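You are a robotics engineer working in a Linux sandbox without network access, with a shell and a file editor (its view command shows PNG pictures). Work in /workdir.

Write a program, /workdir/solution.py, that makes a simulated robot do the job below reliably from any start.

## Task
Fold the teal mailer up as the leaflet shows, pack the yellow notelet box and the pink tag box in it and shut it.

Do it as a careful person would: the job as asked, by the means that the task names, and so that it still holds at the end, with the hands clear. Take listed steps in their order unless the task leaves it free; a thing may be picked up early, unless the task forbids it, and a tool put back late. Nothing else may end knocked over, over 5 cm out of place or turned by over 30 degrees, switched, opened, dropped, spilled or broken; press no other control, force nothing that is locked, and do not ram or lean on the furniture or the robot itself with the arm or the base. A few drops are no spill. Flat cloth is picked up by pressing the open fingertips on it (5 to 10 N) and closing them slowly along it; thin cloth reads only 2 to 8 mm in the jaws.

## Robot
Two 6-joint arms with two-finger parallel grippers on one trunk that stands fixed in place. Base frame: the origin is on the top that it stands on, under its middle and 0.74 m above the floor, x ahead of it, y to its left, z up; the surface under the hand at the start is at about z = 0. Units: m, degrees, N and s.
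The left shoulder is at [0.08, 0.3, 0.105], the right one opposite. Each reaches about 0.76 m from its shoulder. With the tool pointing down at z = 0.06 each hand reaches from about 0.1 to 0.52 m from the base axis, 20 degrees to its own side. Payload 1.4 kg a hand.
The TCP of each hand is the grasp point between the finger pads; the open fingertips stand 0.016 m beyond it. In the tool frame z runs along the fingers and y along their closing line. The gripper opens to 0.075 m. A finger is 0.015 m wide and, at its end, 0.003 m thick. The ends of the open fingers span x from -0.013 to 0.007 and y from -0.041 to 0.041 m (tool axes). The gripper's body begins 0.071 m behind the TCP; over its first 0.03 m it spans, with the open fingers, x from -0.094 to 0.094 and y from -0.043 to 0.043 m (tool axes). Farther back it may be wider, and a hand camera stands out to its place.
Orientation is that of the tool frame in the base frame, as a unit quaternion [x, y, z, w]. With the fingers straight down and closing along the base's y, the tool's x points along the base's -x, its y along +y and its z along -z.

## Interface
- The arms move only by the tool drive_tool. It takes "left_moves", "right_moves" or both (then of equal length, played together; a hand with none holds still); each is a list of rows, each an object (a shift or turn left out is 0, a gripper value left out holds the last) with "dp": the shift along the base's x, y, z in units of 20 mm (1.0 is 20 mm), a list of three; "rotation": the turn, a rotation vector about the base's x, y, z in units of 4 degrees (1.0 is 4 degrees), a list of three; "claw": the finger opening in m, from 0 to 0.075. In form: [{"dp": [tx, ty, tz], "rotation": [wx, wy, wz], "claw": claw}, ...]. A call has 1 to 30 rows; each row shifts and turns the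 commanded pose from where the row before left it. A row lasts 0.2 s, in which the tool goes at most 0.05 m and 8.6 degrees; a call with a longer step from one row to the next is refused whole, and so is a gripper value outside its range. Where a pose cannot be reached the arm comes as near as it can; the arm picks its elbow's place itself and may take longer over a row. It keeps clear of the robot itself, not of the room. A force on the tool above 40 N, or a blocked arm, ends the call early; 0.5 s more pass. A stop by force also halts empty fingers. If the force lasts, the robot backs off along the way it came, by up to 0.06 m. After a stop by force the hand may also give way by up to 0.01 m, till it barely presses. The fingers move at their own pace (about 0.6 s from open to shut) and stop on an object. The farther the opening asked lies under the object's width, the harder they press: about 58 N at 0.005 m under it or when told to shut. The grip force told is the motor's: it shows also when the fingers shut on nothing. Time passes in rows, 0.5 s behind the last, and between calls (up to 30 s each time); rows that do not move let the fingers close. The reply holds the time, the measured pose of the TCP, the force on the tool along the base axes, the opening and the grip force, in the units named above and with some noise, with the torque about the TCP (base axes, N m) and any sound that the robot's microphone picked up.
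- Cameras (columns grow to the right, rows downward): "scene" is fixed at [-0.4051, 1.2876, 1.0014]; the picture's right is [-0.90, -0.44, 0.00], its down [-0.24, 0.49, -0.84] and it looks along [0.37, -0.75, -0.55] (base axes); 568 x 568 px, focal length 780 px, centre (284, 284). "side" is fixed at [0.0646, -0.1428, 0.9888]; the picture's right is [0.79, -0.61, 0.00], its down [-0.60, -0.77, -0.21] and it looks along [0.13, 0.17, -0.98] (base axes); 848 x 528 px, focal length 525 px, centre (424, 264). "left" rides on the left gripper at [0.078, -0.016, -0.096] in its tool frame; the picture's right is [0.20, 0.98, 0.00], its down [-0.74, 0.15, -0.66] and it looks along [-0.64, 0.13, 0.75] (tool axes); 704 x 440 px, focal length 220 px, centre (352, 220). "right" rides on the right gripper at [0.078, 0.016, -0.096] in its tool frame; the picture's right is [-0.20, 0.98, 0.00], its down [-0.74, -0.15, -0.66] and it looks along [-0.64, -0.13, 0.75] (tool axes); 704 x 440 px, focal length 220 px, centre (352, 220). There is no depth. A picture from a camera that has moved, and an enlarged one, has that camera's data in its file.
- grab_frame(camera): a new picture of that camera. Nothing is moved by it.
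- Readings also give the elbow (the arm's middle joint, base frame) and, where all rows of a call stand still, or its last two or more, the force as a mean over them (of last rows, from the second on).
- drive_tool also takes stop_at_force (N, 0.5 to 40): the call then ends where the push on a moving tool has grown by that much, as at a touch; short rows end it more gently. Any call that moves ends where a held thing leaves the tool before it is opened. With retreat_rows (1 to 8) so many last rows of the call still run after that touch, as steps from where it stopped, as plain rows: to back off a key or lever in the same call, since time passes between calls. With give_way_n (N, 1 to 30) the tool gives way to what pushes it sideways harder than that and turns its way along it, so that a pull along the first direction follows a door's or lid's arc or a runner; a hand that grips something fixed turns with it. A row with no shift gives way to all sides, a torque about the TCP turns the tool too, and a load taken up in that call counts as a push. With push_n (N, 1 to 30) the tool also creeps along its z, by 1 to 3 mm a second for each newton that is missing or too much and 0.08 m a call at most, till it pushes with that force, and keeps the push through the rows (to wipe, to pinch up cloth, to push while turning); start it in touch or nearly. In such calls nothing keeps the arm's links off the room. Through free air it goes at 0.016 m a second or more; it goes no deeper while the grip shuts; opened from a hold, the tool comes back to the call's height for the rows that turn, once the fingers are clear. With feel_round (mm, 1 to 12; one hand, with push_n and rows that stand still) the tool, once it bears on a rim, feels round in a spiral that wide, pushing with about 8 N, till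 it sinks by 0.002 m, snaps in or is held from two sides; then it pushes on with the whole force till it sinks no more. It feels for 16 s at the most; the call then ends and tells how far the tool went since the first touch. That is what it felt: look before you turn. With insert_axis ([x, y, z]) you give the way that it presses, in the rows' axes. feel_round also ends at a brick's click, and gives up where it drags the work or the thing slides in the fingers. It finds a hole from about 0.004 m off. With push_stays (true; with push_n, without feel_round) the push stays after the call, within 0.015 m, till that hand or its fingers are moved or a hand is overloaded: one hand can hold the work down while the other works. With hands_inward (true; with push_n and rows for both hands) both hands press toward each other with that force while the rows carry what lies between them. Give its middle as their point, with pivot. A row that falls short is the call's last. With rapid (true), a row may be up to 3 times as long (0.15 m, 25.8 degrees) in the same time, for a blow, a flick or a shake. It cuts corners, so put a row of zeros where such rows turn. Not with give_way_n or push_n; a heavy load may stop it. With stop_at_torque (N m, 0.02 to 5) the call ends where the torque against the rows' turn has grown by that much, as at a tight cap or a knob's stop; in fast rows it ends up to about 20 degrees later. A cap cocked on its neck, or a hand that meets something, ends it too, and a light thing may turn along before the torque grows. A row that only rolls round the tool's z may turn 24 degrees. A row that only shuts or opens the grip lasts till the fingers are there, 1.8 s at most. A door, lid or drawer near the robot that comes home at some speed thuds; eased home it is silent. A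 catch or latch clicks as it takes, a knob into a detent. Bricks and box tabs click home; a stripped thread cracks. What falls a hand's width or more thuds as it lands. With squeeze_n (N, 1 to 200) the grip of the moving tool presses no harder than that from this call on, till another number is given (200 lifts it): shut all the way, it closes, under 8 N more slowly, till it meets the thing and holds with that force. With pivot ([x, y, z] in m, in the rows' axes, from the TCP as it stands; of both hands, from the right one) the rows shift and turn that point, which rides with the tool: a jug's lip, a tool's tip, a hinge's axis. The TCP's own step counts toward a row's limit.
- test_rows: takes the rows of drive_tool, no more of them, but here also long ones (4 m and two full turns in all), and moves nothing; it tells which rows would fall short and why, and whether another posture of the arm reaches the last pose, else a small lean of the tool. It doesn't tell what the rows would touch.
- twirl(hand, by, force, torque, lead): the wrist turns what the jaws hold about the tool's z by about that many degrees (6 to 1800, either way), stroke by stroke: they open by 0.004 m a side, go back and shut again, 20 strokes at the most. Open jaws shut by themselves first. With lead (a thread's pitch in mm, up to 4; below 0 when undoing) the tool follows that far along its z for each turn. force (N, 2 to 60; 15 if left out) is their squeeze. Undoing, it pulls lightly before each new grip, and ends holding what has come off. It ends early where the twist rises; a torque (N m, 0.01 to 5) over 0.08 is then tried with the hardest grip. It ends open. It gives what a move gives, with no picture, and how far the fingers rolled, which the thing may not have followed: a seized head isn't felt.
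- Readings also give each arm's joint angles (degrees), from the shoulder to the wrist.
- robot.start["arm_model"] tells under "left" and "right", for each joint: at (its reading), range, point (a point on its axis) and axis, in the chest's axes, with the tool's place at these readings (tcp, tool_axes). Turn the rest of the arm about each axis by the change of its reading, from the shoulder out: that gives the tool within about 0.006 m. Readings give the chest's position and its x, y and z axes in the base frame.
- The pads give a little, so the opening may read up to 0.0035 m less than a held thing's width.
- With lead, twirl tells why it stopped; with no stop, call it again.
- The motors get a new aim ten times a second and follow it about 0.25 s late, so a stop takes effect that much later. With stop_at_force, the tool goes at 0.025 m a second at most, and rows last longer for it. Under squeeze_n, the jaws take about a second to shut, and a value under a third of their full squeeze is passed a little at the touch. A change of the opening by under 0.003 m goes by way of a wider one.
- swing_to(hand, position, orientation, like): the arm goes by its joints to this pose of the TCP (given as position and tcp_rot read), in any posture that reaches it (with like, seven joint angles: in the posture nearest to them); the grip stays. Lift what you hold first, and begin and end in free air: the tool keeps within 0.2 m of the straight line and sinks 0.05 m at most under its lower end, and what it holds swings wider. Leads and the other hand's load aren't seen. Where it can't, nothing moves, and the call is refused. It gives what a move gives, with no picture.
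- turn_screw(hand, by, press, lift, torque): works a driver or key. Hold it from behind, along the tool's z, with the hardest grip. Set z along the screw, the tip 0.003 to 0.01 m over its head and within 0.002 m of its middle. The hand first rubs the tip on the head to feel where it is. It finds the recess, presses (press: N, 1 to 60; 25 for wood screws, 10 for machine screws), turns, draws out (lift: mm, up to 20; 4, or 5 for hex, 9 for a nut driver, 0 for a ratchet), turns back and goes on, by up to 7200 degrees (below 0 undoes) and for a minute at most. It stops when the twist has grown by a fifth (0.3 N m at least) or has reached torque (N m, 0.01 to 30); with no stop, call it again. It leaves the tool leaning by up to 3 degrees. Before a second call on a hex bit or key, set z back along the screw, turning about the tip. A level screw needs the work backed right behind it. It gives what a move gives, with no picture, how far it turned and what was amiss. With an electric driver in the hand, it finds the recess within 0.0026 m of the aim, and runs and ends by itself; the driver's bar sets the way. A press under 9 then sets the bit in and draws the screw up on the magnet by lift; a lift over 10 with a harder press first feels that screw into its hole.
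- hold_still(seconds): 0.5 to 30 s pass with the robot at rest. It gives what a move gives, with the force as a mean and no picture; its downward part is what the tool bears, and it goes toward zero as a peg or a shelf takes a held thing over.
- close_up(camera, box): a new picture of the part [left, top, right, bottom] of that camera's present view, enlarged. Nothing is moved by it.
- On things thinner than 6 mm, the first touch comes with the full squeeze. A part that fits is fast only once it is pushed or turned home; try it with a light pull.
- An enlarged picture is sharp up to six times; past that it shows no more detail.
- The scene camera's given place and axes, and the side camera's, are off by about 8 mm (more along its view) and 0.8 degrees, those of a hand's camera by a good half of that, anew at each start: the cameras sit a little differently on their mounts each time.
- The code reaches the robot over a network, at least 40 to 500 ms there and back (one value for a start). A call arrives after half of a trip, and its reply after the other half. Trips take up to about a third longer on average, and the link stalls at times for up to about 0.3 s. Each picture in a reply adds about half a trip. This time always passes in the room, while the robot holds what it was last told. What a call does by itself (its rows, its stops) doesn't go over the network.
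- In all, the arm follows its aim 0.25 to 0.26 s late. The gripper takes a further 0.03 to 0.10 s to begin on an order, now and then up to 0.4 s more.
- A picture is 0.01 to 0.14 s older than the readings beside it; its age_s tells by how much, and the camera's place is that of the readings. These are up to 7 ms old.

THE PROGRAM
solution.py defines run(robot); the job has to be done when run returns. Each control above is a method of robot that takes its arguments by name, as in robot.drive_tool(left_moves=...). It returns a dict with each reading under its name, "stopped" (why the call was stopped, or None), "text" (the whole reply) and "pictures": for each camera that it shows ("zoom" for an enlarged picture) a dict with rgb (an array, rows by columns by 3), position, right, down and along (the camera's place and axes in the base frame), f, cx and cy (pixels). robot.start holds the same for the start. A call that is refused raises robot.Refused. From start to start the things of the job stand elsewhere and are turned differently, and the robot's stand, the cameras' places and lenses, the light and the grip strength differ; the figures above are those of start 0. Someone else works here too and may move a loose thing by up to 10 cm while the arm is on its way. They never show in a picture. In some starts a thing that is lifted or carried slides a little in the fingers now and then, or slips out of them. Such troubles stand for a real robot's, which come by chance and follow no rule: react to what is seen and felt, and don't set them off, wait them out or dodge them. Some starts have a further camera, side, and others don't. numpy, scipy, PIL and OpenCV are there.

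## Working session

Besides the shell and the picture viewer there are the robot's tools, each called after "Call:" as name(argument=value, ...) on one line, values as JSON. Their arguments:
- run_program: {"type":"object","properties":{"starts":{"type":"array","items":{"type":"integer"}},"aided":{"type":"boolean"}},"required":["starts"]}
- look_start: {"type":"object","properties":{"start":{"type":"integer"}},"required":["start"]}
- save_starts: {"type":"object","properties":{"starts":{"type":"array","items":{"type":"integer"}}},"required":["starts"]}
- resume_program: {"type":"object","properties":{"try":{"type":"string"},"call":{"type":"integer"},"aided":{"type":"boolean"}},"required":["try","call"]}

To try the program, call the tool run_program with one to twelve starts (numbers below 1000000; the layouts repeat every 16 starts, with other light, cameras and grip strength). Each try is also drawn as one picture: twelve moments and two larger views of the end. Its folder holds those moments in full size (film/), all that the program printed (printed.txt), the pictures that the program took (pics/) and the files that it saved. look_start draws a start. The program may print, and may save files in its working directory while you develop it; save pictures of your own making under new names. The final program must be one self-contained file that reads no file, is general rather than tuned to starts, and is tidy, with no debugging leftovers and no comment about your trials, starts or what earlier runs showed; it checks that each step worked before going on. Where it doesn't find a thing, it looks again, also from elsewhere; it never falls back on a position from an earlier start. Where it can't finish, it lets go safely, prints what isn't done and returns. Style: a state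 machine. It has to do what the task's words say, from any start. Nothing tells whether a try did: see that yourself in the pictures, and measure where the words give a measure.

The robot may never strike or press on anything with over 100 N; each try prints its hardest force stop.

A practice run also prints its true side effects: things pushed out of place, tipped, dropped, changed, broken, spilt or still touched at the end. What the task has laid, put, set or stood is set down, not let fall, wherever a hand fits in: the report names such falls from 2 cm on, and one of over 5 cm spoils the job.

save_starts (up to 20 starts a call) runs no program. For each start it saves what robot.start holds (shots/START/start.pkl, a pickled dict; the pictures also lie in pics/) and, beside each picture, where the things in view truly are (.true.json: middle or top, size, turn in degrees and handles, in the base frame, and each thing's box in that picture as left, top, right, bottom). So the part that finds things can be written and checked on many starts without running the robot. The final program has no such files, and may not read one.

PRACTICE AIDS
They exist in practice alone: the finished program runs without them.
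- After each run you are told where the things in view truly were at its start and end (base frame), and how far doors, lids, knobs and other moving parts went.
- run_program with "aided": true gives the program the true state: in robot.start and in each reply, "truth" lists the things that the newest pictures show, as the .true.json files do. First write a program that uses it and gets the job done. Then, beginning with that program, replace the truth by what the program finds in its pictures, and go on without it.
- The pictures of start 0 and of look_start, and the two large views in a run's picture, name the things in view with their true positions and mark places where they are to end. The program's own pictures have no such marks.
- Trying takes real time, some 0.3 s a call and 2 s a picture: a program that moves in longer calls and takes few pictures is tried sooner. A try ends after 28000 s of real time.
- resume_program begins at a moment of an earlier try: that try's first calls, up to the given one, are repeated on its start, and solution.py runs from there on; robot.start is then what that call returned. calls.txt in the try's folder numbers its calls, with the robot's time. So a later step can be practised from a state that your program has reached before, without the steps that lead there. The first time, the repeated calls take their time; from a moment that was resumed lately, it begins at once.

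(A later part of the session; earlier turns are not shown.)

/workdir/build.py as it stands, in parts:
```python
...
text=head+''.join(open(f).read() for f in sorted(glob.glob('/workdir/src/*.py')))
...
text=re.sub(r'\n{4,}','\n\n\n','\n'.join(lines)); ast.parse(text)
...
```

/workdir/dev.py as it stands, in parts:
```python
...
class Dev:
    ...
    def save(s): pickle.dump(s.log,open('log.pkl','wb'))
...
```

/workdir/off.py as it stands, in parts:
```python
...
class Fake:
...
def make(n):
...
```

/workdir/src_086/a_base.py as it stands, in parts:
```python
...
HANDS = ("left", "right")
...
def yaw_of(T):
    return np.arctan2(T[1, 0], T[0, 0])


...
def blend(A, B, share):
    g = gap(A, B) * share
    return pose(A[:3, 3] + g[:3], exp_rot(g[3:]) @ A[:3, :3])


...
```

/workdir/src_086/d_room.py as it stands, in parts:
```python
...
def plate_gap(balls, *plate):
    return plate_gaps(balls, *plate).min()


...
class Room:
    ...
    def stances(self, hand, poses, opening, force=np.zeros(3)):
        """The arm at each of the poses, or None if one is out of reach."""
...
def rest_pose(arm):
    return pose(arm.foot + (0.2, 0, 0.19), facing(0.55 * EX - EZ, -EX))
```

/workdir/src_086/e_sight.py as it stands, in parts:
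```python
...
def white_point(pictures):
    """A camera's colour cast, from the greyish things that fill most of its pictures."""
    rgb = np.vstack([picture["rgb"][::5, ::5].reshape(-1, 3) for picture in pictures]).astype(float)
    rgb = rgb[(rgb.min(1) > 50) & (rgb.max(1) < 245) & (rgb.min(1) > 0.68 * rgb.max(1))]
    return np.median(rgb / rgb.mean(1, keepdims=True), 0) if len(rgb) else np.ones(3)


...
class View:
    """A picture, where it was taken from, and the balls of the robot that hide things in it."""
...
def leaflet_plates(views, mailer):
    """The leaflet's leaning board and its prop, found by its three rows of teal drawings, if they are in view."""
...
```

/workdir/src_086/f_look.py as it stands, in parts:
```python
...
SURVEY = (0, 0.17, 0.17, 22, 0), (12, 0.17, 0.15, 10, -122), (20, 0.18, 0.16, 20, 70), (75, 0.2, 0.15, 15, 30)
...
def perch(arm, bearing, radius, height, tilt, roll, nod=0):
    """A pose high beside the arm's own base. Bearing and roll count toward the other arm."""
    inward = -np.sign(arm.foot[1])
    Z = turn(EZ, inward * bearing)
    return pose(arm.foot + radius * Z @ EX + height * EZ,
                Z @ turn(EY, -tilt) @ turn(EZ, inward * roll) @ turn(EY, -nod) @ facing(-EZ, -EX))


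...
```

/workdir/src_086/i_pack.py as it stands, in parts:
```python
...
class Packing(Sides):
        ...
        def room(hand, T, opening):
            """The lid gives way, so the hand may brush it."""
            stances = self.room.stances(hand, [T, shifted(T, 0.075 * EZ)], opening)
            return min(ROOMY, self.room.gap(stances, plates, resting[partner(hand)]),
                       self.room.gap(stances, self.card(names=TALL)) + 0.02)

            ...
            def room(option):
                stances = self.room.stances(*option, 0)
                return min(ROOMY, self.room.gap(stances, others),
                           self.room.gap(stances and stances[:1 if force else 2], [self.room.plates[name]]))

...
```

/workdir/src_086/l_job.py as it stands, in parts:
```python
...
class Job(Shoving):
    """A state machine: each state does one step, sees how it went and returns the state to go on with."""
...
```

View /workdir/v138.png

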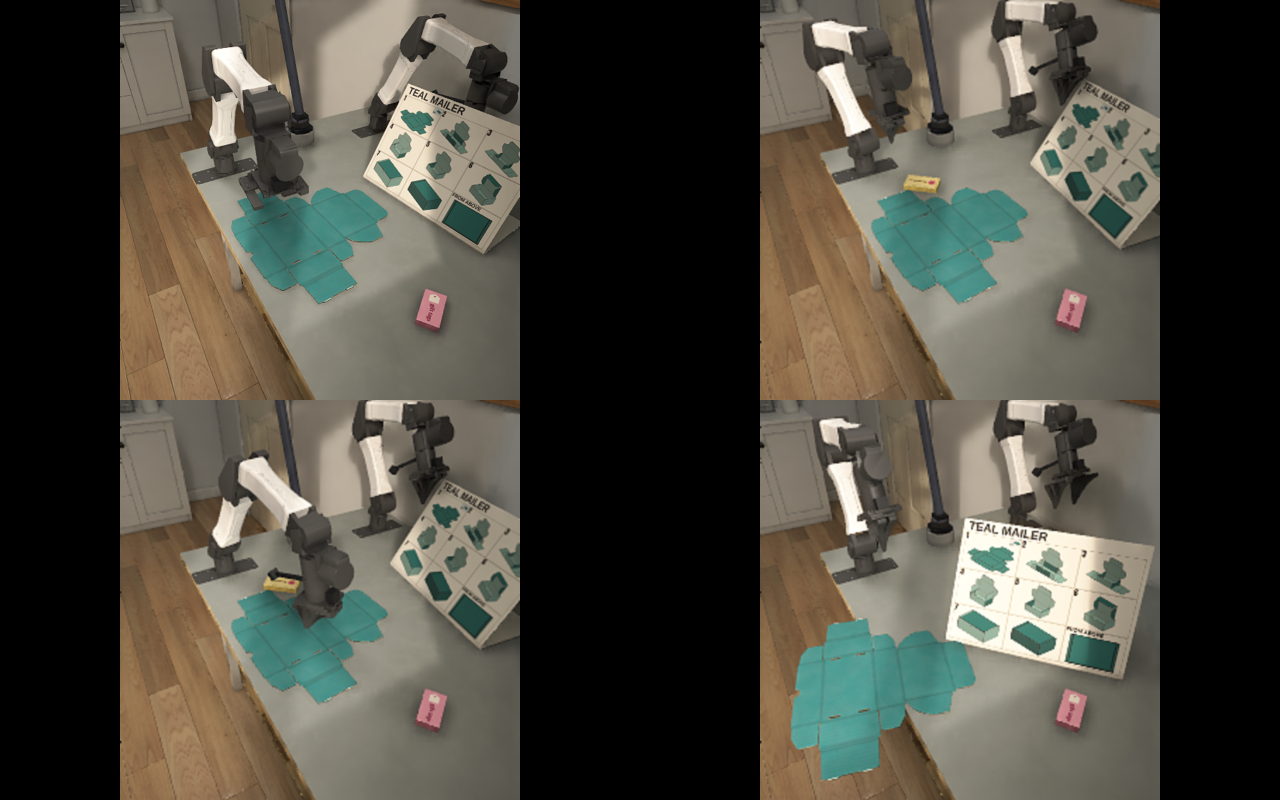

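```bash
cd /workdir && cat src/f_look.py | head -150; grep -n "def leaflet_plates" -B3 -A50 src/e_sight.py
```

```text
# ---------------------------------------------------------------- looking

BOXES = {"yellow notelet box": np.array([100, 56, 17]) * MM, "pink tag box": np.array([85, 46, 17]) * MM}
SURVEY = (0, 0.17, 0.17, 22, 0), (12, 0.17, 0.15, 10, -122), (20, 0.18, 0.16, 20, 70), (75, 0.2, 0.15, 15, 30)
WIDER_SURVEY = (30, 0.2, 0.22, 40, 0), (-9, 0.18, 0.21, 30, -55), (50, 0.22, 0.16, 14, 98), (15, 0.15, 0.13, 6, -128)
PERCHES = (55, 0.19, 0.22, 22, 36), (25, 0.25, 0.19, 20, 72, 30)
# How a side strip and the lid may stand that have come out again.
SPRUNG = {**{tuple(strip_names(side)): [(47, 2, 2), (50, 53, 12), (50, 50, 60)] for side in SIDES},
          ("lid", "tuck flap", *map(wing_name, SIDES)): [(lid, tuck, 103, 103) for lid in (25, 45)
                                                         for tuck in (-20, 20, 60)]}


def box_plate(name, T):
    return T, rectangle(*BOXES[name][:2]), BOXES[name][2]


def perch(arm, bearing, radius, height, tilt, roll, nod=0):
    """A pose high beside the arm's own base. Bearing and roll count toward the other arm."""
    inward = -np.sign(arm.foot[1])
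    Z = turn(EZ, inward * bearing)
    return pose(arm.foot + radius * Z @ EX + height * EZ,
                Z @ turn(EY, -tilt) @ turn(EZ, inward * roll) @ turn(EY, -nod) @ facing(-EZ, -EX))


def close_poses(arm, point):
    """Poses of many turns from which the hand's camera sees the table round a point."""
    out = unit(point - arm.foot)
    across = np.cross(EZ, out)
    centre = arm.foot + out * np.clip(np.linalg.norm(point - arm.foot), 0.28, 0.42)
    return [pose(centre + np.array(shift) * MM @ [out, across, EZ],
                 turn(across, -tilt) @ turn(out, lean) @ turn(EZ, roll) @ facing(-EZ, -out))
            for *shift, tilt, lean, roll in [(-20, 0, 130, 10, 0, 0), (0, 40, 70, 20, -15, 70), (0, 0, 60, 50, 0, 85),
                                             (30, 0, 50, 8, 0, 20), (-40, 0, 60, 15, 25, 0), (0, -40, 70, 20, 15, -70),
                                             (0, 0, 60, 50, 0, -85), (20, 0, 90, 15, -25, -20)]]


def likeliest_place(views, place, folds):
    """Of many places round one, that at which most of the mailer falls on teal."""
    poses = panel_poses(folds)
    points = np.vstack([carry(poses[name], np.c_[0.9 * p.corners + 0.1 * p.corners.mean(0), np.zeros(len(p.corners))])
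                        for name, p in PANELS.items()])
    shifts = np.mgrid[-0.14:0.141:0.01, -0.17:0.171:0.01, 0:1].reshape(3, -1).T
    found = []
    for yaw in np.radians(np.arange(-45, 46, 5)):
        turned = place @ flat_pose(0, 0, yaw)
        scores = -np.linalg.norm(shifts, axis=1)
        for view in views:
            X = carry(inverse(view.camera()), carry(turned, points) + shifts[:, None])
            scores += np.nan_to_num(view.value("teal", project(view.picture, X)).clip(0, 0.6), nan=0.3).mean(1) * 10
        found.append((scores.max(), shifted(turned, shifts[np.argmax(scores)])))
    return max(found, key=lambda f: f[0])[1]


def rolled_folds(side):
    """The folds on one side once its strip is rolled over the ears."""
    return dict(zip(strip_names(side) + [ear_name(side, end) for end in ENDS], (90, 87, 92, 90, 90)))


def fit_mailer(views, place, folds):
    """Measures place and folds, beginning from a guess. Returns how well they fit, and them.

    A side wall that stands upright by itself is latched.
    """
    def latched(angles):
        return {name: angle for side in SIDES if angles[strip_names(side)[0]] > FOLDED
                for name, angle in rolled_folds(side).items()}

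    free = [name for name in list(PANELS)[1:] if name not in latched(folds) or "outer" in name]

    def state(x):
        return place @ flat_pose(*x[:3]), {**folds, **{name: folds[name] + d for name, d in zip(free, x[3:])}}

    spread = [0.012, 0.012, 0.08] + [10 if abs(folds[name]) > 8 else 3 for name in free]
    fit = Fit(views, "teal", lambda x: mailer_plates(*state(x)), spread, reaches=(30, 20, 14, 9, 6, 4, 3), cuts=True)
    place, folds = state(fit.numbers)
    return fit, place, {**folds, **latched(folds)}


class Eyes(Hands):
    """Finds the things in pictures, and keeps track of the mailer."""

    def __init__(self, robot):
        super().__init__(robot)
        self.samples = {camera: [picture] for camera, picture in robot.start["pictures"].items()}
        self.measured = dict(self.folds)
        self.room.widen([picture["position"] for picture in robot.start["pictures"].values()])

    def view(self, camera):
        picture = self.body.picture(camera)
        self.samples[camera] = (self.samples[camera] + [picture])[:9]
        balls = np.vstack([self.room.now(hand).true for hand in HANDS])
        return View(picture, white_point(self.samples[camera]), balls, self.body.arms.get(camera))

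    def views_from(self, hand, poses):
        """The hand's views from those of the poses that are clear of everything."""
        views, plates = [], self.things() + self.card()
        for T in poses:
            if self.room.gap(self.room.stances(hand, [T], 0), plates, [self.room.now(partner(hand))]) > 0.008:
                self.travel(hand, inverse(self.place) @ T, 0.0, still=1)
                views.append(self.view(hand))
        return views

    def look_round(self, perches, near=None):
        """Each hand's views from these perches, and from close over a point."""
        views = []
        for hand, arm in self.body.arms.items():
            poses = [perch(arm, *numbers) for numbers in perches] + ([] if near is None else close_poses(arm, near))
            views += self.views_from(hand, poses)
            self.rest(hand)
        return views

    def calibrate(self, views, place):
        """Sets the arms and the mailer's place by views of the flat blank. Tells how many fit for each hand."""
        arms = list(self.body.arms.values())
        self.place, good = calibrate(arms, views, place)
        return [sum(view.arm is arm for view in good) for arm in arms]

    def find_blank(self):
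        """Looks round for the flat blank. Returns the views."""
        views = []
        for perches in (SURVEY, WIDER_SURVEY):
            views += self.look_round(perches)
            for place in best_places(table_map(views, "teal", CARD * MM), [p.corners for p in PANELS.values()],
                                     range(0, 360, 5), 3):
                if sum(self.calibrate(views, place)) >= 3:
                    return views
        raise Trouble("the flat mailer is nowhere to be seen")

    def find_boxes(self, names, views):
        """Looks for boxes on the table in the views, and then from elsewhere."""
        others = (lambda: views, lambda: self.look_round(SURVEY), lambda: self.look_round(WIDER_SURVEY),
                  lambda: [self.view("scene")])
        for more in others:
            seen = more()
            places = {name: box_place(seen, name.split()[0], BOXES[name]) for name in names}
            self.room.plates.update({name: box_plate(name, T) for name, T in places.items() if T is not None})
            names = [name for name in names if places[name] is None]
            if not names:
                return
        raise Trouble(f"the {names[0]} is nowhere to be seen")

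    def mailer_views(self, perches):
        """One view for each hand."""
        views = []
        for (hand, arm), numbers in zip(self.body.arms.items(), perches):
            views += self.views_from(hand, [perch(arm, *numbers)])
            self.rest(hand)
        return views
252-    return chosen[:count]
253-
254-
255:def leaflet_plates(views, mailer):
256-    """The leaflet's leaning board and its prop, found by its three rows of teal drawings, if they are in view."""
257-    yaws, columns = np.radians(np.arange(0, 360, 3)), np.arange(-202.5, 203, 15)
258-    scores, half = np.zeros((len(yaws), len(MAP_X), len(MAP_Y)), np.float32), 55
259-    for view in views:
260-        view.layers["drawn"] = view.layers["teal"] * view.beside(mailer)
261-    # the way up the board, and the width of the drawings there
262-    for up, width in ((8, 0), (35, 90), (70, 90), (98, 0), (125, 60), (160, 30), (186, 0),
263-                      (215, 90), (240, 30), (270, 0)):
264-        maps = [table_map([view], "drawn", up * MM * LEANING[2, 1], 0.2) for view in views]
265-        seen = np.pad(np.max(maps, 0).clip(0), half)
266-        signs = np.where(np.abs((columns + 67.5) % 135 - 67.5) < width / 2, 1, -1)
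267-        for score, yaw in zip(scores, yaws):
268-            points = carry(flat_pose(0, 0, yaw) @ LEANING, np.outer(columns, EX) + up * EY) * MM
269-            for sign, (i, j) in zip(signs, np.round(points[:, :2] / CELL).astype(int) + half):
270-                score += sign * seen[i:i + len(MAP_X), j:j + len(MAP_Y)]
271-    k, i, j = np.unravel_index(np.argmax(scores), scores.shape)
272-    if scores[k, i, j] < 18:
273-        return {}
274-    foot = flat_pose(MAP_X[i], MAP_Y[j], yaws[k])
275-    return {"leaflet": (foot @ LEANING, rectangle(0.42, 0.306) + (0, 0.153), 0.001),
276-            "prop": (foot @ pose((0, 0.195, 0), turn(EX, 120)), rectangle(0.42, 0.195) + (0, 0.0975), 0.001)}
277-
278-
279-def sighting(view, place):
280-    """The tool's pose in the flat blank's frame as a view shows it, with a weight for its misses, or None."""
281-    blank = mailer_plates(place, {})
282-    fit = Fit([view], "teal", lambda _: blank, [], ROUGH, (36, 30, 20, 12, 8, 5, 4, 3))
283-    if fit.hits < 40 or fit.share() < 0.7:
284-        return None
285-    doubt = 4 * np.linalg.inv(fit.sureness + np.eye(6)) * np.outer(fit.scale, fit.scale)
286-    weight = np.linalg.inv(np.linalg.cholesky(doubt + np.diag(np.repeat((0.0007, 0.004), 3) ** 2)))
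287-    return view, inverse(place) @ fit.cameras[0] @ inverse(view.arm.mount), weight
288-
289-
290-def calibrate(arms, views, place):
291-    """Finds what the arms' readings miss from views of the flat blank. Returns its place and the views that fit."""
292-    def placed(x):
293-        for arm, error in zip(arms, x[3:].reshape(2, -1)):
294-            arm.error = ERROR_MEAN + error * ERROR_SPREAD
295-        return place @ flat_pose(*(x[:3] * (0.05, 0.05, 0.2)))
296-
297-    def misses(x):
298-        blank = placed(x)
299-        return np.concatenate([x] + [weight @ gap(view.arm.true_pose(*view.posture) @ view.arm.true_mount() @
300-                                                  inverse(view.arm.mount), blank @ seen)
301-                                     for view, seen, weight in sightings])
302-
303-    for _ in range(2):
304-        sightings = [found for found in (sighting(view, place) for view in views) if found]
305-        first = np.concatenate([np.zeros(3)] + [(arm.error - ERROR_MEAN) / ERROR_SPREAD for arm in arms])
```

```bash
cd /workdir; cat off.py; ls shots | tr '\n' ' '; sed -n 1,140p src/e_sight.py; cat runs/086_start138/pics/004_left.json | head -c 600; sed -n 1,72p src/f_hands.py; sed -n 127,140p src/f_hands.py
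```

```text
"offline planning checks with a fake robot"
from job import *
class Fake:
    def __init__(s,n): s.start=pickle.load(open(f'shots/{n}/start.pkl','rb')); s.start['truth']=[t for c in ('scene','side','left','right') if os.path.exists(f'shots/{n}/pics/000_{c}.true.json') for t in json.load(open(f'shots/{n}/pics/000_{c}.true.json'))['things']]
def make(n):
    j=Dev(Fake(n)); j.sync(); j.note=lambda *a,**k:None
    for b in BOXES:
        if b in j.T: t=j.T[b]; j.room.plates[b]=box_plate(b,flat_pose(*t['centre'][:2],np.radians(t['yaw'])))
    if 'mailer leaflet' in j.T:
        t=j.T['mailer leaflet']; foot=flat_pose(*t['centre'][:2],np.radians(t['yaw']))@pose((0,-.0965,0))
        j.room.plates.update({"leaflet": (foot @ LEANING, rectangle(0.42, 0.306) + (0, 0.153), 0.001),"prop": (foot @ pose((0, 0.195, 0), turn(EX, 120)), rectangle(0.42, 0.195) + (0, 0.0975), 0.001)})
    for a in j.body.arms.values(): a.q=a.aim=a.reach(rest_pose(a))[0]; a.width=0
    return j
def terms(j,S,plates=(),others=()):
    if S is None: return 'unreach'
    d=dict(slack=min(s.slack for s in S)*1e-3,table=min((s.true[FINGERS:,2]-s.true[FINGERS:,3]).min() for s in S),post=min(post_gap(b) for s in S for b in (s.true,s.told)),
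      base=min(base_gap(b[:HAND],s.arm.foot*m) for s in S for b in (s.true,s.told) for m in (1,np.array([1,-1,1]))),upper=min(ball_gap(s.told[:HAND],s.told[UPPER_ARM])-.003 for s in S))
    if len(plates): d['card']=min(plate_gap(np.vstack([s.true for s in S]),*p) for p in plates)
    if others: d['arm']=min(s.gap_to(o) for s in S for o in others)
    return ' '.join(f'{k}{v*1000:.0f}' for k,v in d.items() if v<0.02) or 'ok'
def climb(f,x0,lo,hi,n=250,w=0.0,seed=0):
    "maximise f (m) with a small pull toward x0"
    rng=np.random.default_rng(seed); x0,lo,hi=(np.array(a,float) for a in (x0,lo,hi)); sc=lambda x:f(x)-w*np.abs((x-x0)/(hi-lo+1e-9)).mean()
    x=x0.copy(); b=sc(x)
    for k in range(n):
        y=np.clip(x+rng.normal(size=len(x))*(hi-lo)*0.25*(1-k/n+.1)*(rng.random(len(x))<0.45),lo,hi).round(); s=sc(y)
        if s>b: x,b=y,s
    return x,round(f(x)*1000)
Wn=lambda *n:[k for k in PANELS if any(w in k for w in n)]
0 1 10 11 12 13 14 15 2 3 4 5 6 7 8 9 

# ---------------------------------------------------------------- sight

FIXED_BALLS = np.vstack([np.c_[np.linspace(POST_FOOT, POST_TOP, 12), np.full(12, POLE_RADIUS)],
                         [(*POST_FOOT[:2], 0.03, 0.066)],
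                         [(0.06, y, z, 0.05) for y in (-0.3, 0.3) for z in (0.03, 0.08, 0.13)]])
ROUGH, FINE = (0.02, 0.07), (0.0012, 0.004)  # how far a hand may be from where it is thought to be, in m and radians
CELL = 0.005                                 # of the map of the table
LEANING = pose(R=turn(EX, 60))               # the leaflet's board, from its foot
MAP_X, MAP_Y = np.arange(-0.3, 0.95, CELL), np.arange(-0.75, 0.75, CELL)


def white_point(pictures):
    """A camera's colour cast, from the greyish things that fill most of its pictures."""
    rgb = np.vstack([picture["rgb"][::5, ::5].reshape(-1, 3) for picture in pictures]).astype(float)
    rgb = rgb[(rgb.min(1) > 50) & (rgb.max(1) < 245) & (rgb.min(1) > 0.68 * rgb.max(1))]
    return np.median(rgb / rgb.mean(1, keepdims=True), 0) if len(rgb) else np.ones(3)


def unbleached(layer, light):
    """A colour's layer with the patches filled in that the light has bleached within a rim of that colour."""
    rims, filled = cv2.dilate(layer, np.ones((5, 5))) > 0.35, np.zeros_like(layer)
    for level in np.array([0.83, 0.92]) * np.percentile(light, 99.9):
        bleached = ((light > level) & (layer < 0.3)).astype(np.uint8)
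        for contour in cv2.findContours(bleached, cv2.RETR_LIST, cv2.CHAIN_APPROX_NONE)[0]:
            if 15 < cv2.contourArea(contour) < 20000 and rims[contour[:, 0, 1], contour[:, 0, 0]].mean() > 0.5:
                cv2.fillConvexPoly(filled, cv2.convexHull(contour), 1.0)
    return np.where(filled > 0, np.maximum(layer, 1), layer)


def colour_layers(rgb):
    """How much each pixel has of each colour: 0 on grey and wood, about 1 on the thing. Plain is not dark nor glare."""
    r, g, b = cv2.split(cv2.GaussianBlur(rgb.astype(np.float32), (0, 0), 0.7))
    light = (r + g + b) / np.percentile((r + g + b)[::4, ::4], 60)
    yellow = (g - b - 1.5 * np.maximum(np.abs(r - g - 0.3 * (g - b)) - 8, 0)) / (g + b + 30) / 0.1
    return {"teal": (g - r) / (g + r + 12) / 0.36,
            "yellow": unbleached(yellow, light),
            "pink": (r - g - 1.5 * np.maximum(g - b, 0)) / (r + g + 30) / 0.11,
            "plain": ((light > 0.45) & (light < 1.3)).astype(np.float32)}


def rim(corners, step=0.004):
    """Points along a polygon's sides, the direction of the side at each and its outward normal."""
    points, directions = [], []
    for a, b in zip(corners, np.roll(corners, -1, 0)):
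        count = int(np.linalg.norm(b - a) / step)
        points += [a + (b - a) * (k + 0.5) / count for k in range(count)]
        directions += [unit(b - a)] * count
    along = np.c_[directions, np.zeros(len(points))]
    return np.c_[points, np.zeros(len(points))], along, np.cross(along, EZ)


class View:
    """A picture, where it was taken from, and the balls of the robot that hide things in it."""

    def __init__(self, picture, white, balls, arm):
        self.picture, self.arm = picture, arm
        self.tool, self.mount = camera_pose(picture), np.eye(4)
        if arm:
            self.posture = arm.solve(self.tool @ inverse(arm.mount), arm.q)[0], arm.heading
            self.update()
        self.layers = colour_layers(picture["rgb"] / white)
        self.size = np.array(picture["rgb"].shape[1::-1])
        balls = np.vstack([balls, FIXED_BALLS])
        centres = carry(inverse(self.camera()), balls[:, :3])
        self.balls = np.c_[centres, balls[:, 3]][np.linalg.norm(centres, axis=1) > balls[:, 3] + 0.01]

    def update(self):
        self.tool, self.mount = self.arm.true_pose(*self.posture), self.arm.true_mount()

    def camera(self, nudge=np.zeros(6)):
        return pose(self.tool[:3, 3] + nudge[:3], exp_rot(nudge[3:]) @ self.tool[:3, :3]) @ self.mount

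    def rays(self, pixels):
        return np.c_[(pixels - (self.picture["cx"], self.picture["cy"])) / self.picture["f"], np.ones(len(pixels))]

    def value(self, colour, pixels):
        return map_coordinates(self.layers[colour], [pixels[..., 1] - 0.5, pixels[..., 0] - 0.5], order=1, cval=np.nan)

    def shows(self, X):
        """Which points, given in the camera's frame, lie in the picture and are not behind the robot."""
        shown = (X[:, 2] > 0.03) & (np.abs(project(self.picture, X) - self.size / 2) < self.size / 2 - 2).all(1)
        X = X[shown]
        far = np.linalg.norm(X, axis=1, keepdims=True)
        along = X / far @ self.balls[:, :3].T
        aside = (self.balls[:, :3] ** 2).sum(1) - along ** 2
        shown[shown] = ~((along > 0) & (along < far) & (aside < self.balls[:, 3] ** 2)).any(1)
        return shown

    def depths(self, plates, camera, pixels):
        """How deep the plates lie at these pixels; infinite where there is none."""
        rays, depths = self.rays(pixels), np.full(len(pixels), np.inf)
        for T, corners, thickness in plates:
            C = inverse(T) @ camera
            local = rays @ C[:3, :3].T
            t = (np.clip(C[2, 3], 0, thickness) - C[2, 3]) / (local[:, 2] + 1e-12)
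            hit = (t > 0) & within(C[:3, 3] + t[:, None] * local, corners)
            depths[hit] = np.minimum(depths[hit], t[hit])
        return depths

    def outline(self, plates, camera, cuts):
        """Points on the outline of the plates and, with cuts, on their other rims that are in view.

        For each: its plate, its place on that, its pixel, its outward normal and whether it is on the outline.
        """
        parts = []
        for index, (T, corners, thickness) in enumerate(plates):
            points, along, out = rim(corners)
            points[:, 2] = np.clip((inverse(T) @ camera)[2, 3], 0, thickness)
            X = [carry(inverse(camera) @ T, points + MM * d) for d in (0, along, out)]
            parts.append((np.full(len(points), index), points, *X))
        index, points, *X = (np.concatenate(column) for column in zip(*parts))
        spots, further, outward = (project(self.picture, x) for x in X)
        normals = (further - spots)[:, ::-1] * (1, -1)
        lengths = np.linalg.norm(normals, axis=1, keepdims=True) + 1e-9
        normals *= np.sign((normals * (outward - spots)).sum(1, keepdims=True)) / lengths
        keep = self.shows(X[0]) & (lengths[:, 0] > 0.15)
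        keep[keep] = self.depths(plates, camera, spots[keep]) > X[0][keep, 2] - 0.006
        outer = keep.copy()
        for beyond in (2.5, 6, -3):
            outer[outer] = np.isinf(self.depths(plates, camera, (spots + beyond * normals)[outer])) == (beyond > 0)
        inner = keep & ~outer & cuts & (((X[2] - X[0]) * X[0]).sum(1) < -0.3 * MM * np.linalg.norm(X[0], axis=1))
        points[inner, 2] = CARD * MM / 2
        T = (inverse(camera) @ np.array([plate[0] for plate in plates]))[index]
        spots = project(self.picture, np.einsum("nij,nj->ni", T[:, :3, :3], points) + T[:, :3, 3])
        return [column[outer | inner] for column in (index, points, spots, normals, outer)]

    def edges(self, colour, spots, normals, outer, reach):
        """How far along each normal the colour ends, or a cut edge breaks it; NaN where not within reach (pixels)."""
        steps = np.arange(-reach - 3, reach + 3.1, 0.5)
        v = self.value(colour, spots[:, None] + normals[:, None] * steps[:, None])
        steps, before, behind = steps[6:-6], v[:, :-12], v[:, 12:]
        ends = np.where((before > 0.55) & (behind < 0.35), v[:, 4:-8] - v[:, 8:-4], 0)
        breaks = np.minimum(np.minimum(before, behind), 1) - v[:, 6:-6]
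        drop = np.nan_to_num(np.where(outer[:, None], ends, breaks))
        best = np.argmax(np.minimum(drop, 0.8) * np.exp(-0.5 * (steps / reach) ** 2), 1)
        most = drop[np.arange(len(best)), best]
        weights = np.maximum(drop - most[:, None] / 2, 0) * (np.abs(steps - steps[best, None]) <= 2)
        return np.where(most > 0.25, weights @ steps / (weights.sum(1) + 1e-9), np.nan)
{"position": [0.1225, 0.2869, 0.2285], "right": [-0.1773, 0.9824, -0.0592], "down": [0.4212, 0.1301, 0.8976], "along": [0.8895, 0.1342, -0.4369], "f": 220.0, "cx": 352.0, "cy": 220.0, "age_s": 0.029}

# ---------------------------------------------------------------- hand moves in the mailer's frame

def sin(degrees):
    return np.sin(np.radians(degrees))


def cos(degrees):
    return np.cos(np.radians(degrees))


def tool(side, tilt=0, lean=0, roll=0, yaw=0):
    """A hand that comes from one side, its camera outward and its jaws closing along y.

    Roll turns the camera to the front; tilt takes the wrist out to that side, lean takes it to the front.
    """
    return (turn(EZ, yaw) @ turn(EX, lean) @ turn(EY, side * tilt) @ turn(EZ, -side * roll) @
            facing(-EZ, side * EX))


def at(point, R, toward=None, opening=0.0):
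    """The pose that puts the fingertips at a point (mm), or the tip of the finger that lies toward a direction."""
    offset = TIP_POINT if toward is None else TIP_POINT + EY * np.sign(R[:, 1] @ toward) * opening / 2
    return pose(np.array(point, float) * MM - R @ offset + 0.005 * abs(R[2, 0]) * EZ, R)


def fingertips(arm, point, tilt=0, roll=0):
    """The shut fingers at a point (m) in the base frame, their wrist tilted toward the arm's base.

    Upright and not rolled, they slide on the table and neither dig in nor ride up.
    """
    out = unit((point - arm.foot) * (1, 1, 0))
    return at(point / MM, turn(np.cross(EZ, out), -tilt) @ turn(EZ, roll) @ facing(-EZ, -out))


def grip_on(u, v, way, flip=1):
    """The pose that pinches the flat blank at a point (mm), the wrist lying that way (degrees) from it."""
    back = np.array([cos(way), sin(way), 0])
    R = facing(-back, flip * np.cross(EZ, back))
    return pose(np.array([u, v, CARD / 2]) * MM - R @ TIP_POINT, R)


def best_of(options, score):
    """The option with the highest score, and that score."""
    scores = [score(option) for option in options]
    return options[int(np.argmax(scores))], max(scores)


class Hands:
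    """Moves the hands round the mailer, whose place and folds it keeps."""

    def __init__(self, robot):
        self.robot = robot
        self.body = Body(robot)
        self.room = Room(self.body)
        self.place = np.eye(4)
        self.folds = {name: 0.0 for name in PANELS}

    def card(self, names=PANELS):
        return mailer_plates(self.place, self.folds, names)

    def things(self):
        return list(self.room.plates.values())

    def stances(self, hand, poses, opening=0.0, force=(0, 0, 0), place=None):
        place = self.place if place is None else place
        return self.room.stances(hand, [place @ T for T in poses], opening, place[:3, :3] @ force)

    def here(self, hand):
        return inverse(self.place) @ self.body.where(hand)

    def back_out(self, hand):
        """Opens the jaws and draws them back along the fingers, or upward where there is no room for that."""
        T, opening = self.here(hand), self.body.arms[hand].width + 0.02

        def room(shifts):
            poses = [shifted(T, d * MM) for d in np.cumsum(shifts, 0)]
            return min(0.005, self.room.gap(self.stances(hand, poses, opening), self.things()))

        ways = [(-45 * T[:3, 2], 25 * EZ), (-20 * T[:3, 2], 45 * EZ), (30 * EZ, 30 * EZ)]
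        self.withdraw(hand, *best_of(ways, room)[0], claw=opening)

    def wait(self, seconds):
        self.body.take(self.robot.hold_still(seconds=seconds))
```

```bash
cd /workdir && python -c "
from PIL import Image, ImageDraw
import glob,os
fs=sorted(glob.glob('runs/086_start138/pics/*.png'))[:30]
fs=[f for f in fs if 'scene' in f or 'side' in f or 'left' in f][:12]+[f for f in fs if 'right' in f][1:5]
o=Image.new('RGB',(4*400,4*250))
for k,f in enumerate(fs):
    i=Image.open(f); i.thumbnail((400,250)); ImageDraw.Draw(i).text((3,3),os.path.basename(f),fill='red'); o.paste(i,((k%4)*400,(k//4)*250))
o.save('v138b.png')
"; grep -h "leaflet" runs/084_start122/log.txt | head -3
```

```text
110s goal 0.180 table [[0.0, -0.4], [0.83, 0.41]] ['leaflet', 'prop', 'yellow notelet box', 'pink tag box']
```

View /workdir/v138b.png

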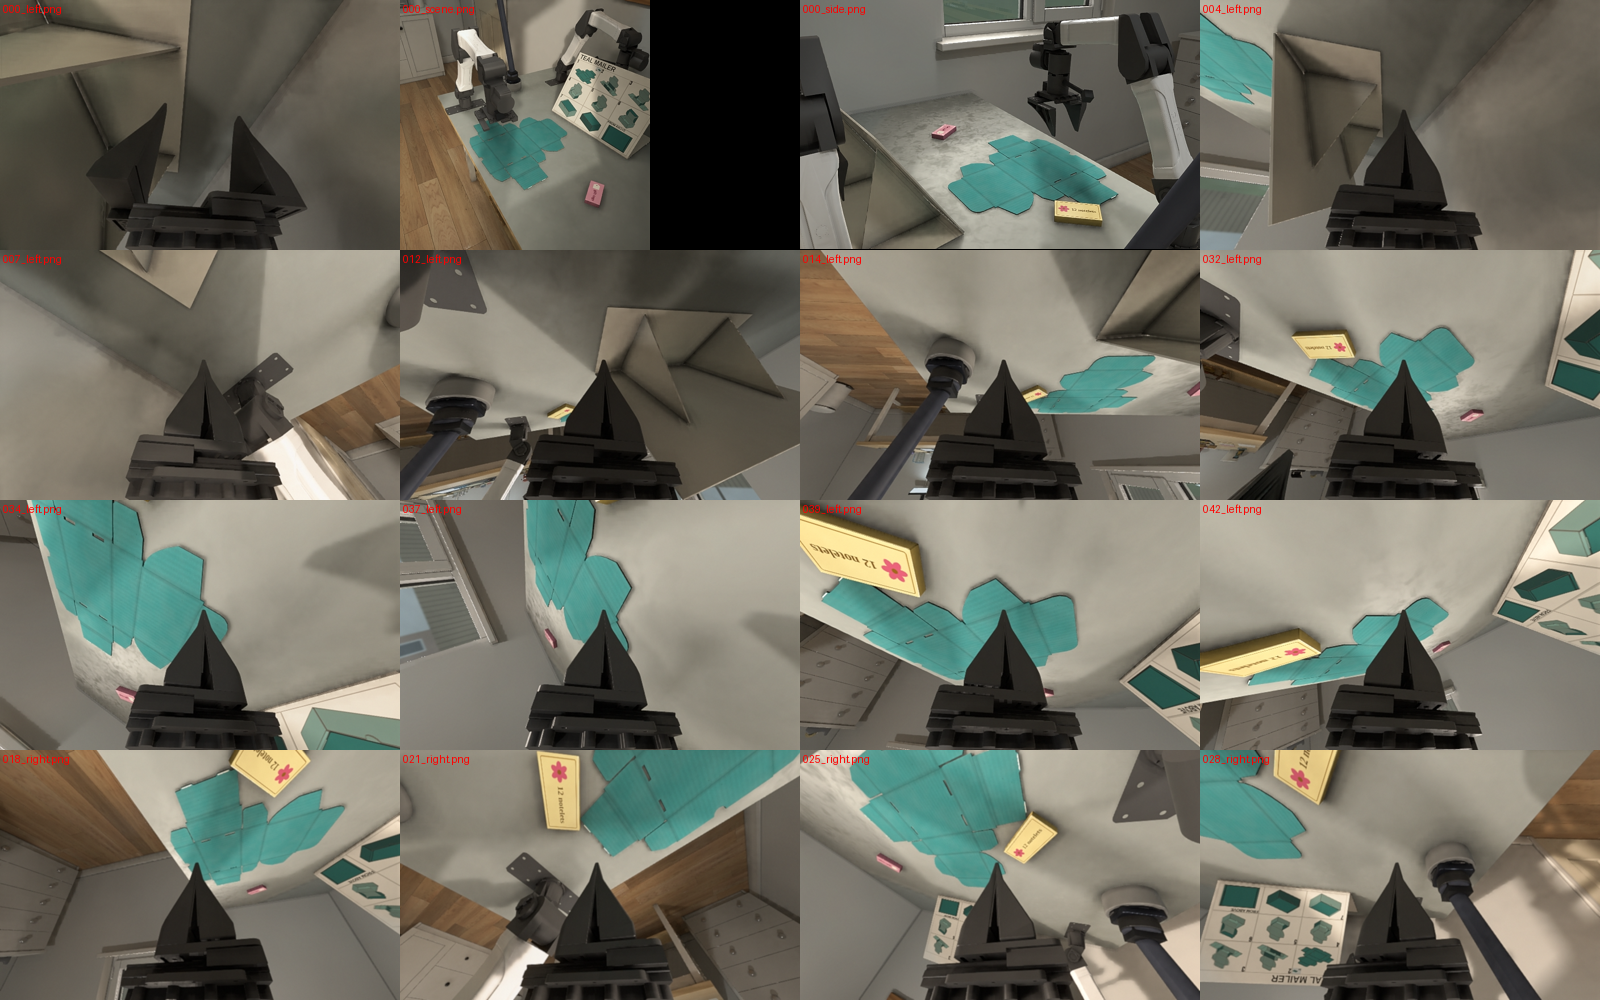

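```bash
cd /workdir && cat > d30.py <<'E'
from off import *
import sys,time
from multiprocessing import Pool
def one(n):
    j=make(n); st=j.robot.start
    truth=dict(j.room.plates)
    s=Job(Fake(n))
    out=[f'L{n}']
    for cams in (['scene'],['scene','side']):
        views=[View(st['pictures'][c],white_point([st['pictures'][c]]),np.vstack([s.room.now(h).true for h in HANDS]),None) for c in cams if c in st['pictures']]
        t=time.time(); P=leaflet_plates(views,[])
        if P:
            T=P['leaflet'][0]; e='?'
            if 'leaflet' in truth:
                U=truth['leaflet'][0]; e=f"{np.linalg.norm((T-U)[:3,3])*1000:.0f}mm {np.degrees(yaw_of(T)-yaw_of(U)):.0f}deg"
            out.append(f"{cams}: {T[:2,3].round(2)} {np.degrees(yaw_of(T)):.0f} err {e}")
        else: out.append(f'{cams}: none')
    if 'leaflet' in truth:
        L=[truth['leaflet'],truth['prop']]
        out.append('TRUE '+str(truth['leaflet'][0][:2,3].round(2)))
        for h,arm in s.body.arms.items():
            g=lambda T: (lambda S: 'x' if S is None else round(1000*min(plate_gap(S[0].true,*p) for p in L)))(s.room.stances(h,[T],0))
            now=round(1000*min(plate_gap(s.room.now(h).true,*p) for p in L))
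            out.append(f"{h}: now {now} rest {g(rest_pose(arm))} survey {[g(perch(arm,*k)) for k in SURVEY]}")
    if n==10: out.append(str(st['left_position'])+str(st['left_tcp_rot']))
    return ' | '.join(out)
with Pool(8) as p: print('\n'.join(p.map(one,range(16))))
E
nproc; time python d30.py; cat src/i_pack.py | sed -n 1,58p; sed -n 135,200p src/i_pack.py
```

```text
2
L0 | ['scene']: [0.5 0.1] -78 err 55mm 0deg | ['scene', 'side']: [0.5 0.1] -78 err 8mm 0deg | TRUE [0.5 0.1] | left: now 46 rest 233 survey [250, 246, 252, 344] | right: now 175 rest 356 survey [369, 352, 341, 417]
L1 | ['scene']: [0.5 0.1] -93 err 21mm -1deg | ['scene', 'side']: [0.5 0.1] -93 err 23mm -1deg | TRUE [0.5 0.1] | left: now 53 rest 251 survey [268, 262, 262, 361] | right: now 117 rest 292 survey [300, 285, 273, 354]
L2 | ['scene']: [0.5 0.2] -78 err ? | ['scene', 'side']: [0.5 0.2] -78 err ?
L3 | ['scene']: [ 0.5 -0.1] -81 err 4mm -2deg | ['scene', 'side']: [ 0.5 -0.1] -84 err 7mm -5deg | TRUE [ 0.5 -0.1] | left: now 89 rest 261 survey [266, 254, 244, 324] | right: now 387 rest 278 survey [294, 284, 280, 358]
L4 | ['scene']: [-0.2  0.1] 105 err ? | ['scene', 'side']: [-0.2  0.1] 102 err ?
L5 | ['scene']: [-0.1  0.1] 84 err ? | ['scene', 'side']: [-0.1  0.1] 84 err ?
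L6 | ['scene']: [ 0.5 -0. ] -78 err 24mm 2deg | ['scene', 'side']: [ 0.5 -0. ] -81 err 21mm -1deg | TRUE [ 0.5 -0. ] | left: now 33 rest 238 survey [249, 240, 236, 338] | right: now 99 rest 297 survey [313, 301, 297, 379]
L7 | ['scene']: [-0.1 -0.2] 102 err ? | ['scene', 'side']: [-0.1 -0.2] 102 err ?
L8 | ['scene']: [-0.1 -0.2] 90 err ? | ['scene', 'side']: [-0.1 -0.2] 87 err ?
L9 | ['scene']: [-0.1 -0.2] 84 err ? | ['scene', 'side']: [-0.1 -0.2] 84 err ?
L10 | ['scene']: [0.5 0.1] 9 err 17mm 1deg | ['scene', 'side']: [0.5 0.1] 6 err 17mm -2deg | TRUE [0.5 0.1] | left: now 28 rest 58 survey [54, 20, 45, 157] | right: now 331 rest 387 survey [387, 333, 301, 262] | [0.3978, 0.2944, 0.1141][0.0, 1.0, -0.005, -0.003]
L11 | ['scene']: [ 0.5 -0.2] -78 err 36mm -1deg | ['scene', 'side']: [ 0.5 -0.2] -78 err 37mm -1deg | TRUE [ 0.4 -0.2] | left: now 198 rest 316 survey [320, 287, 288, 322] | right: now 55 rest 255 survey [271, 259, 255, 327]
L12 | ['scene']: [ 0.5 -0.2] -78 err 131mm 0deg | ['scene', 'side']: [ 0.5 -0.1] -78 err 7mm 0deg | TRUE [ 0.5 -0.1] | left: now 80 rest 264 survey [269, 261, 250, 337] | right: now 98 rest 297 survey [314, 303, 298, 376]
L13 | ['scene']: [-0.1  0.2] 105 err ? | ['scene', 'side']: [-0.1  0.2] 102 err ?
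L14 | ['scene']: [-0.1  0.1] 93 err ? | ['scene', 'side']: [-0.1  0.1] 93 err ?
L15 | ['scene']: [-0.1 -0. ] 90 err ? | ['scene', 'side']: [-0.1 -0. ] 87 err ?


# ---------------------------------------------------------------- the two boxes

# Kinds of grasps, the plainest first: how far along the box as a share of its length, the tilts and the leans.
GRASPS = (([0], (10, 0, 18, 25, 33, -12), [0]),
          ((0.25, -0.25), (10, 0, 18, 25, 33, -12), [0]),
          ((0, 0.15, -0.15, 0.33, -0.33), (5, 14, 22, -6, 45, 58), (0, 8, -8)))
Carry = namedtuple("Carry", "room hand grasp start goal")
Nudge = namedtuple("Nudge", "hand poses end force")
FAR = 0.6                                    # from this far off an arm's base a box may be pulled in by its top


def stack_height(name):
    """How high a box lies in the mailer, on those that go in before it."""
    return CARD * MM + sum(size[2] for size in list(BOXES.values())[:list(BOXES).index(name)])


def pushed(T, size, point, shift):
    """Where a box gets to when one of its points is pushed by a shift."""
    for step in [shift / 5] * 5:
        lever = T[:3, :3] @ point
        angle = np.cross(lever, step)[2] / (0.07 * size[:2] @ size[:2] + lever @ lever)
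        T = pose(T[:3, 3] + step - angle * np.cross(EZ, lever), spin(EZ, angle) @ T[:3, :3])
    return T


class Packing(Sides):
    """Picks the boxes up across their width and sets them down."""

    def move_plan(self, name, lies, goals, tried=(), rather=None, kinds=GRASPS):
        """The roomiest way to carry a box from where it lies to one of the goals, or None."""
        flips = np.eye(4), pose(R=turn(EZ, 180))
        plates = [plate for other, plate in self.room.plates.items() if other not in BOXES]
        resting = {hand: self.room.stances(hand, [rest_pose(arm)], 0) for hand, arm in self.body.arms.items()}

        def room(hand, T, opening):
            """The lid gives way, so the hand may brush it."""
            stances = self.room.stances(hand, [T, shifted(T, 0.075 * EZ)], opening)
            return min(ROOMY, self.room.gap(stances, plates, resting[partner(hand)]),
                       self.room.gap(stances, self.card(names=TALL)) + 0.02)

        plans = [(-1, None)]
        for shares, tilts, leans in kinds:
            starts = [lies @ flip @ pose(abs(lean) / 4 * MM * EZ, turn(EX, lean)) for lean in leans for flip in flips]
            for hand, share, tilt in product(HANDS, shares, tilts):
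                G = at((share * BOXES[name][0] / MM, 0, 4), tool(1, tilt))
                start, first = best_of(starts, lambda T: room(hand, T @ G, WIDE) - T[2, 3] + lies[2, 3])
                if first > 0 and goals:
                    goal, second = best_of([goal @ flip for goal in goals for flip in flips],
                                           lambda T: room(hand, T @ G, BOXES[name][1] + 0.008))
                    repeats = sum(hand == other.hand and np.allclose(G, other.grasp) for other in tried)
                    worth = (min(first, second) + 0.3 * (first + second) + 0.005 * (hand == rather) -
                             0.012 * abs(share) - 0.008 * repeats)
                    plans += [(worth, Carry(min(first, second), hand, G, start, goal))] * int(second > 0)
            if any(plan.room > 0.009 for _, plan in plans[1:]):
                break
        return max(plans, key=lambda plan: plan[0])[1]
                    return plan
        raise Trouble(f"the {name} does not stay in sight")

    def carry_box(self, name, hand, G, start, goal):
        arm, width = self.body.arms[hand], BOXES[name][1]
        taken, put = inverse(self.place) @ start @ G, inverse(self.place) @ goal @ G
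        self.travel(hand, shifted(taken, 0.045 * EZ), WIDE)
        self.slide(hand, taken, speed=0.01, still=1, leeway=0.008)
        self.trace(hand, [taken] * 5, np.linspace(WIDE, width - 0.008, 5), still=2, leeway=0.01)
        self.note(f"grasp {arm.width}", hand)
        if abs(arm.width + 0.002 - width) > 0.005:
            raise Trouble(f"the {hand} hand missed the {name}")
        del self.room.plates[name]
        arm.needs = width - 0.0065
        self.slide(hand, shifted(taken, 0.03 * EZ))
        _, corners, height = box_plate(name, goal)
        arm.load = np.c_[carry(inverse(G), np.c_[0.85 * corners, [height / 2] * 4]), [0.6 * height] * 4]
        self.travel(hand, shifted(put, (0.09 - goal[2, 3] if goal[2, 3] else 0.03) * EZ))
        self.note(f"over {arm.width}", hand)
        self.slide(hand, shifted(put, 0.012 * EZ), speed=0.012)
        self.trace(hand, [shifted(put, z * MM * EZ) for z in (9, 6, 3, 1, -1, -2)], still=1)
        self.note("down", hand)
        self.room.plates[name] = box_plate(name, goal)

    def move_box(self, name, goals):
        """Takes a box to one of the goals. If it is missed or slips out, it is sought and taken again."""
        tried = []
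        for attempt in range(8):
            if attempt or name not in self.room.plates:
                self.find_boxes([name], [])
            plan = self.sight_box(name, goals, tried)
            awkward = not plan or plan.room < 0.004 + 0.003 * len(tried)
            if awkward and attempt < 6 and self.nudge(name, goals, pull=attempt in (0, 1, 4)):
                continue
            if not plan:
                raise Trouble(f"the {name} is out of reach")
            self.note(f"{plan.hand} room {plan.room * 1000:.0f} tilt {np.degrees(np.arccos(-plan.grasp[2, 2])):.0f} lean {plan.start[2, 3] > 0}")
            tried.append(plan)
            try:
                self.carry_box(name, *plan[1:])
                return
            except Trouble as trouble:
                print(trouble)
            finally:
                self.body.arms[plan.hand].load = Arm.load
                self.leave(plan.hand, (0, 0, max(10, 70 - self.tip(plan.hand)[2])), claw=BOXES[name][1] + 0.009)
        raise Trouble(f"the {name} could not be moved")

    def pack(self, name):
        self.move_box(name, [self.place @ pose((0, 0.001, stack_height(name)))])
        del self.room.plates[name]

    def lies_inside(self, name, views):
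        """Whether the views show the box's colour in the mailer. Bright light bleaches much of its top."""
        seen = table_map(views, name.split()[0], stack_height(name) + BOXES[name][2])
        cells = np.stack(np.meshgrid(MAP_X, MAP_Y, [0], indexing="ij"), -1)[seen[..., None] > 0]
        inside = (np.abs(carry(inverse(self.place), cells)[:, :2]) < (0.08, 0.055)).all(1)
        self.note(f"inside {inside.sum() * CELL ** 2 / BOXES[name][:2].prod():.2f}")
        return inside.sum() * CELL ** 2 > 0.18 * BOXES[name][:2].prod()
real	1m8.446s
user	2m0.137s
sys	0m10.894s
```

```bash
cd /workdir; grep -h "goal 0" runs/084_*/log.txt; sed -n 48,100p src/k_shove.py; grep -n "def swing" -A16 src/b_arm.py; grep -n "def picture" -A10 src/b_arm.py; python -c "
from PIL import Image, ImageDraw
import glob
o=Image.new('RGB',(4*400,3*400))
for k,n in enumerate(range(128,140)):
    fs=sorted(glob.glob(f'runs/086_start{n}/film/*.png'))
    a,b=[Image.open(f).convert('RGB').crop((120,0,520,400)) for f in (fs[0],fs[-1])]
    i=Image.blend(a,b,0.5); ImageDraw.Draw(i).text((3,3),str(n),fill='red'); o.paste(i,((k%4)*400,(k//4)*400))
o.save('v086.png')
"
```

```text
123s goal 0.180 table [[0.0, -0.4], [0.73, 0.42]] ['leaflet', 'prop', 'yellow notelet box', 'pink tag box']
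116s goal 0.160 table [[0.0, -0.4], [0.65, 0.41]] ['leaflet', 'prop', 'yellow notelet box', 'pink tag box']
160s goal 0.180 table [[0.0, -0.4], [0.73, 0.47]] ['leaflet', 'prop', 'pink tag box', 'yellow notelet box']
112s goal 0.120 table [[-0.01, -0.5], [0.68, 0.41]] ['leaflet', 'prop', 'yellow notelet box', 'pink tag box']
308s goal 0.172 table [[-0.42, -0.51], [0.3, 0.46]] ['leaflet', 'prop', 'yellow notelet box', 'pink tag box']
252s goal 0.180 table [[-0.34, -0.4], [0.37, 0.49]] ['leaflet', 'prop', 'yellow notelet box', 'pink tag box']
113s goal 0.180 table [[-0.38, -0.54], [0.39, 0.41]] ['leaflet', 'prop', 'yellow notelet box', 'pink tag box']
113s goal 0.180 table [[-0.3, -0.53], [0.33, 0.41]] ['leaflet', 'prop', 'yellow notelet box', 'pink tag box']
110s goal 0.180 table [[0.0, -0.4], [0.83, 0.41]] ['leaflet', 'prop', 'yellow notelet box', 'pink tag box']
350s goal 0.180 table [[-0.38, -0.4], [0.34, 0.55]] ['leaflet', 'prop', 'yellow notelet box', 'pink tag box']
162s goal 0.180 table [[-0.34, -0.4], [0.37, 0.5]] ['leaflet', 'prop', 'yellow notelet box', 'pink tag box']
127s goal 0.180 table [[-0.28, -0.4], [0.34, 0.47]] ['leaflet', 'prop', 'yellow notelet box', 'pink tag box']
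    return abs(yaw_of(inverse(place) @ goal)) + 4 * np.linalg.norm(carry(place, MIDDLE) - carry(goal, MIDDLE))


class Shoving(Lid):
    """One hand pins the flat blank down and the other pushes it round that point."""

    def __init__(self, robot):
        super().__init__(robot)
        self.slips = Counter()               # how often the blank did not follow a hand's push at a point

    def blank_gap(self, places, plates):
        balls = np.vstack([np.c_[carry(place, OUTLINE), np.zeros(len(OUTLINE))] for place in places])
        return min([ROOMY] + [plate_gap(balls, *plate) for plate in plates])

    def standing(self, hand, cell, posture):
        """The arm with its fingertips at a point given in cm, or None if it has no room there."""
        T = fingertips(self.body.arms[hand], np.r_[cell, 0] / 100, *posture)
        stances = self.room.stances(hand, [T], 0, -PIN * EZ)
        return stances[0] if self.room.gap(stances, self.things()) > 0.014 else None

    def free_steps(self, place, hand, lever, tips, standing):
        """By how many steps a hand can push along these points, and the posture of the hand that pins."""
        def stance(hand, point, posture=(0, 0)):
            return standing(hand, tuple(np.round(100 * point[:2])), posture)

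        pushing = list(takewhile(bool, (stance(hand, tip) for tip in tips)))
        best = 0, None
        for posture in (20, 0), (0, 0), (15, 90), (15, -90), (35, 90), (35, -90):
            pinning = best[0] < len(pushing) - 2 and stance(partner(hand), carry(place, PINS[lever]), posture)
            if pinning:
                steps = len(list(takewhile(lambda other: pinning.gap_to(other) > 0.025, pushing))) - 2
                best = max(best, (steps, posture), key=lambda option: option[0])
        return best

    def shoves_from(self, place, goal, standing):
        """The shoves that can be made, those that leave the least to do first: that, the shove and its end."""
        pins, tips = carry(place, PINS)[:, None], carry(place, TIPS)[:, None]
        angles = np.outer(SENSES, STEP * np.arange(-1, 19))
        angles[:, 0] = -SENSES * RUN_UP / np.linalg.norm(TIPS - PINS, axis=1)
        tips, middles = swung(tips, pins, angles), swung(carry(place, MIDDLE), pins, angles)
        turns = np.abs((yaw_of(inverse(goal) @ place) + angles + np.pi) % (2 * np.pi) - np.pi)
        costs = 0.7 * turns + 5 * np.linalg.norm(middles - carry(goal, MIDDLE), axis=2) + 0.04 * np.abs(angles)
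        options = []
        for hand, arm in self.body.arms.items():
            radii = np.linalg.norm(tips - arm.foot, axis=2)
            fair = (np.abs(radii - 0.32) < 0.14) & self.room.on_table(tips) & self.room.on_table(pins, 0.02)
            fair = np.cumprod(fair & self.room.on_table(middles, 0.06), axis=1)[:, 2:]
            options += [(costs[k, n + 2] + 0.15 * self.slips[hand, TIPS[k].tobytes()], hand, k, n + 1)
                        for k, n in np.argwhere(fair) if self.slips[hand, TIPS[k].tobytes()] < 3]
        free = cache(lambda hand, k: self.free_steps(place, hand, k, tips[k], standing))
        clear = min(0.012, self.blank_gap([place], self.things()) - 0.001)
        reached = cache(lambda pin, a: self.blank_gap([pivoted(place, np.array(pin), a)], self.things()) > clear)
        for cost, hand, k, steps in sorted(options):
160:    def swing(self, hand, goal):
161-        arm = self.arms[hand]
162-        q, _ = arm.reach(goal)
163-        T = arm.chain(q)[0]
164-        arm.command = None
165-        self.take(self.robot.swing_to(hand=hand, position=T[:3, 3].tolist(),
166-                                      orientation=Rotation.from_matrix(T[:3, :3]).as_quat().tolist(),
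167-                                      like=np.insert(np.degrees(q), 2, 0).tolist()))
168-        arm.command, arm.aim = T, q
169-
170-    def lead(self, hand, path, pushes, point):
171-        """For each true pose: the pose to command, the way the joints go and the angles they aim at."""
172-        arm = self.arms[hand]
173-        q, heading, plan = arm.q, arm.heading, []
174-        for T, push in zip(path, pushes):
175-            goal, miss = arm.reach(T, q)
176-            if miss > 1e-3:
262:    def picture(self, camera):
263-        return self.robot.grab_frame(camera=camera)["pictures"][camera]
264-
```

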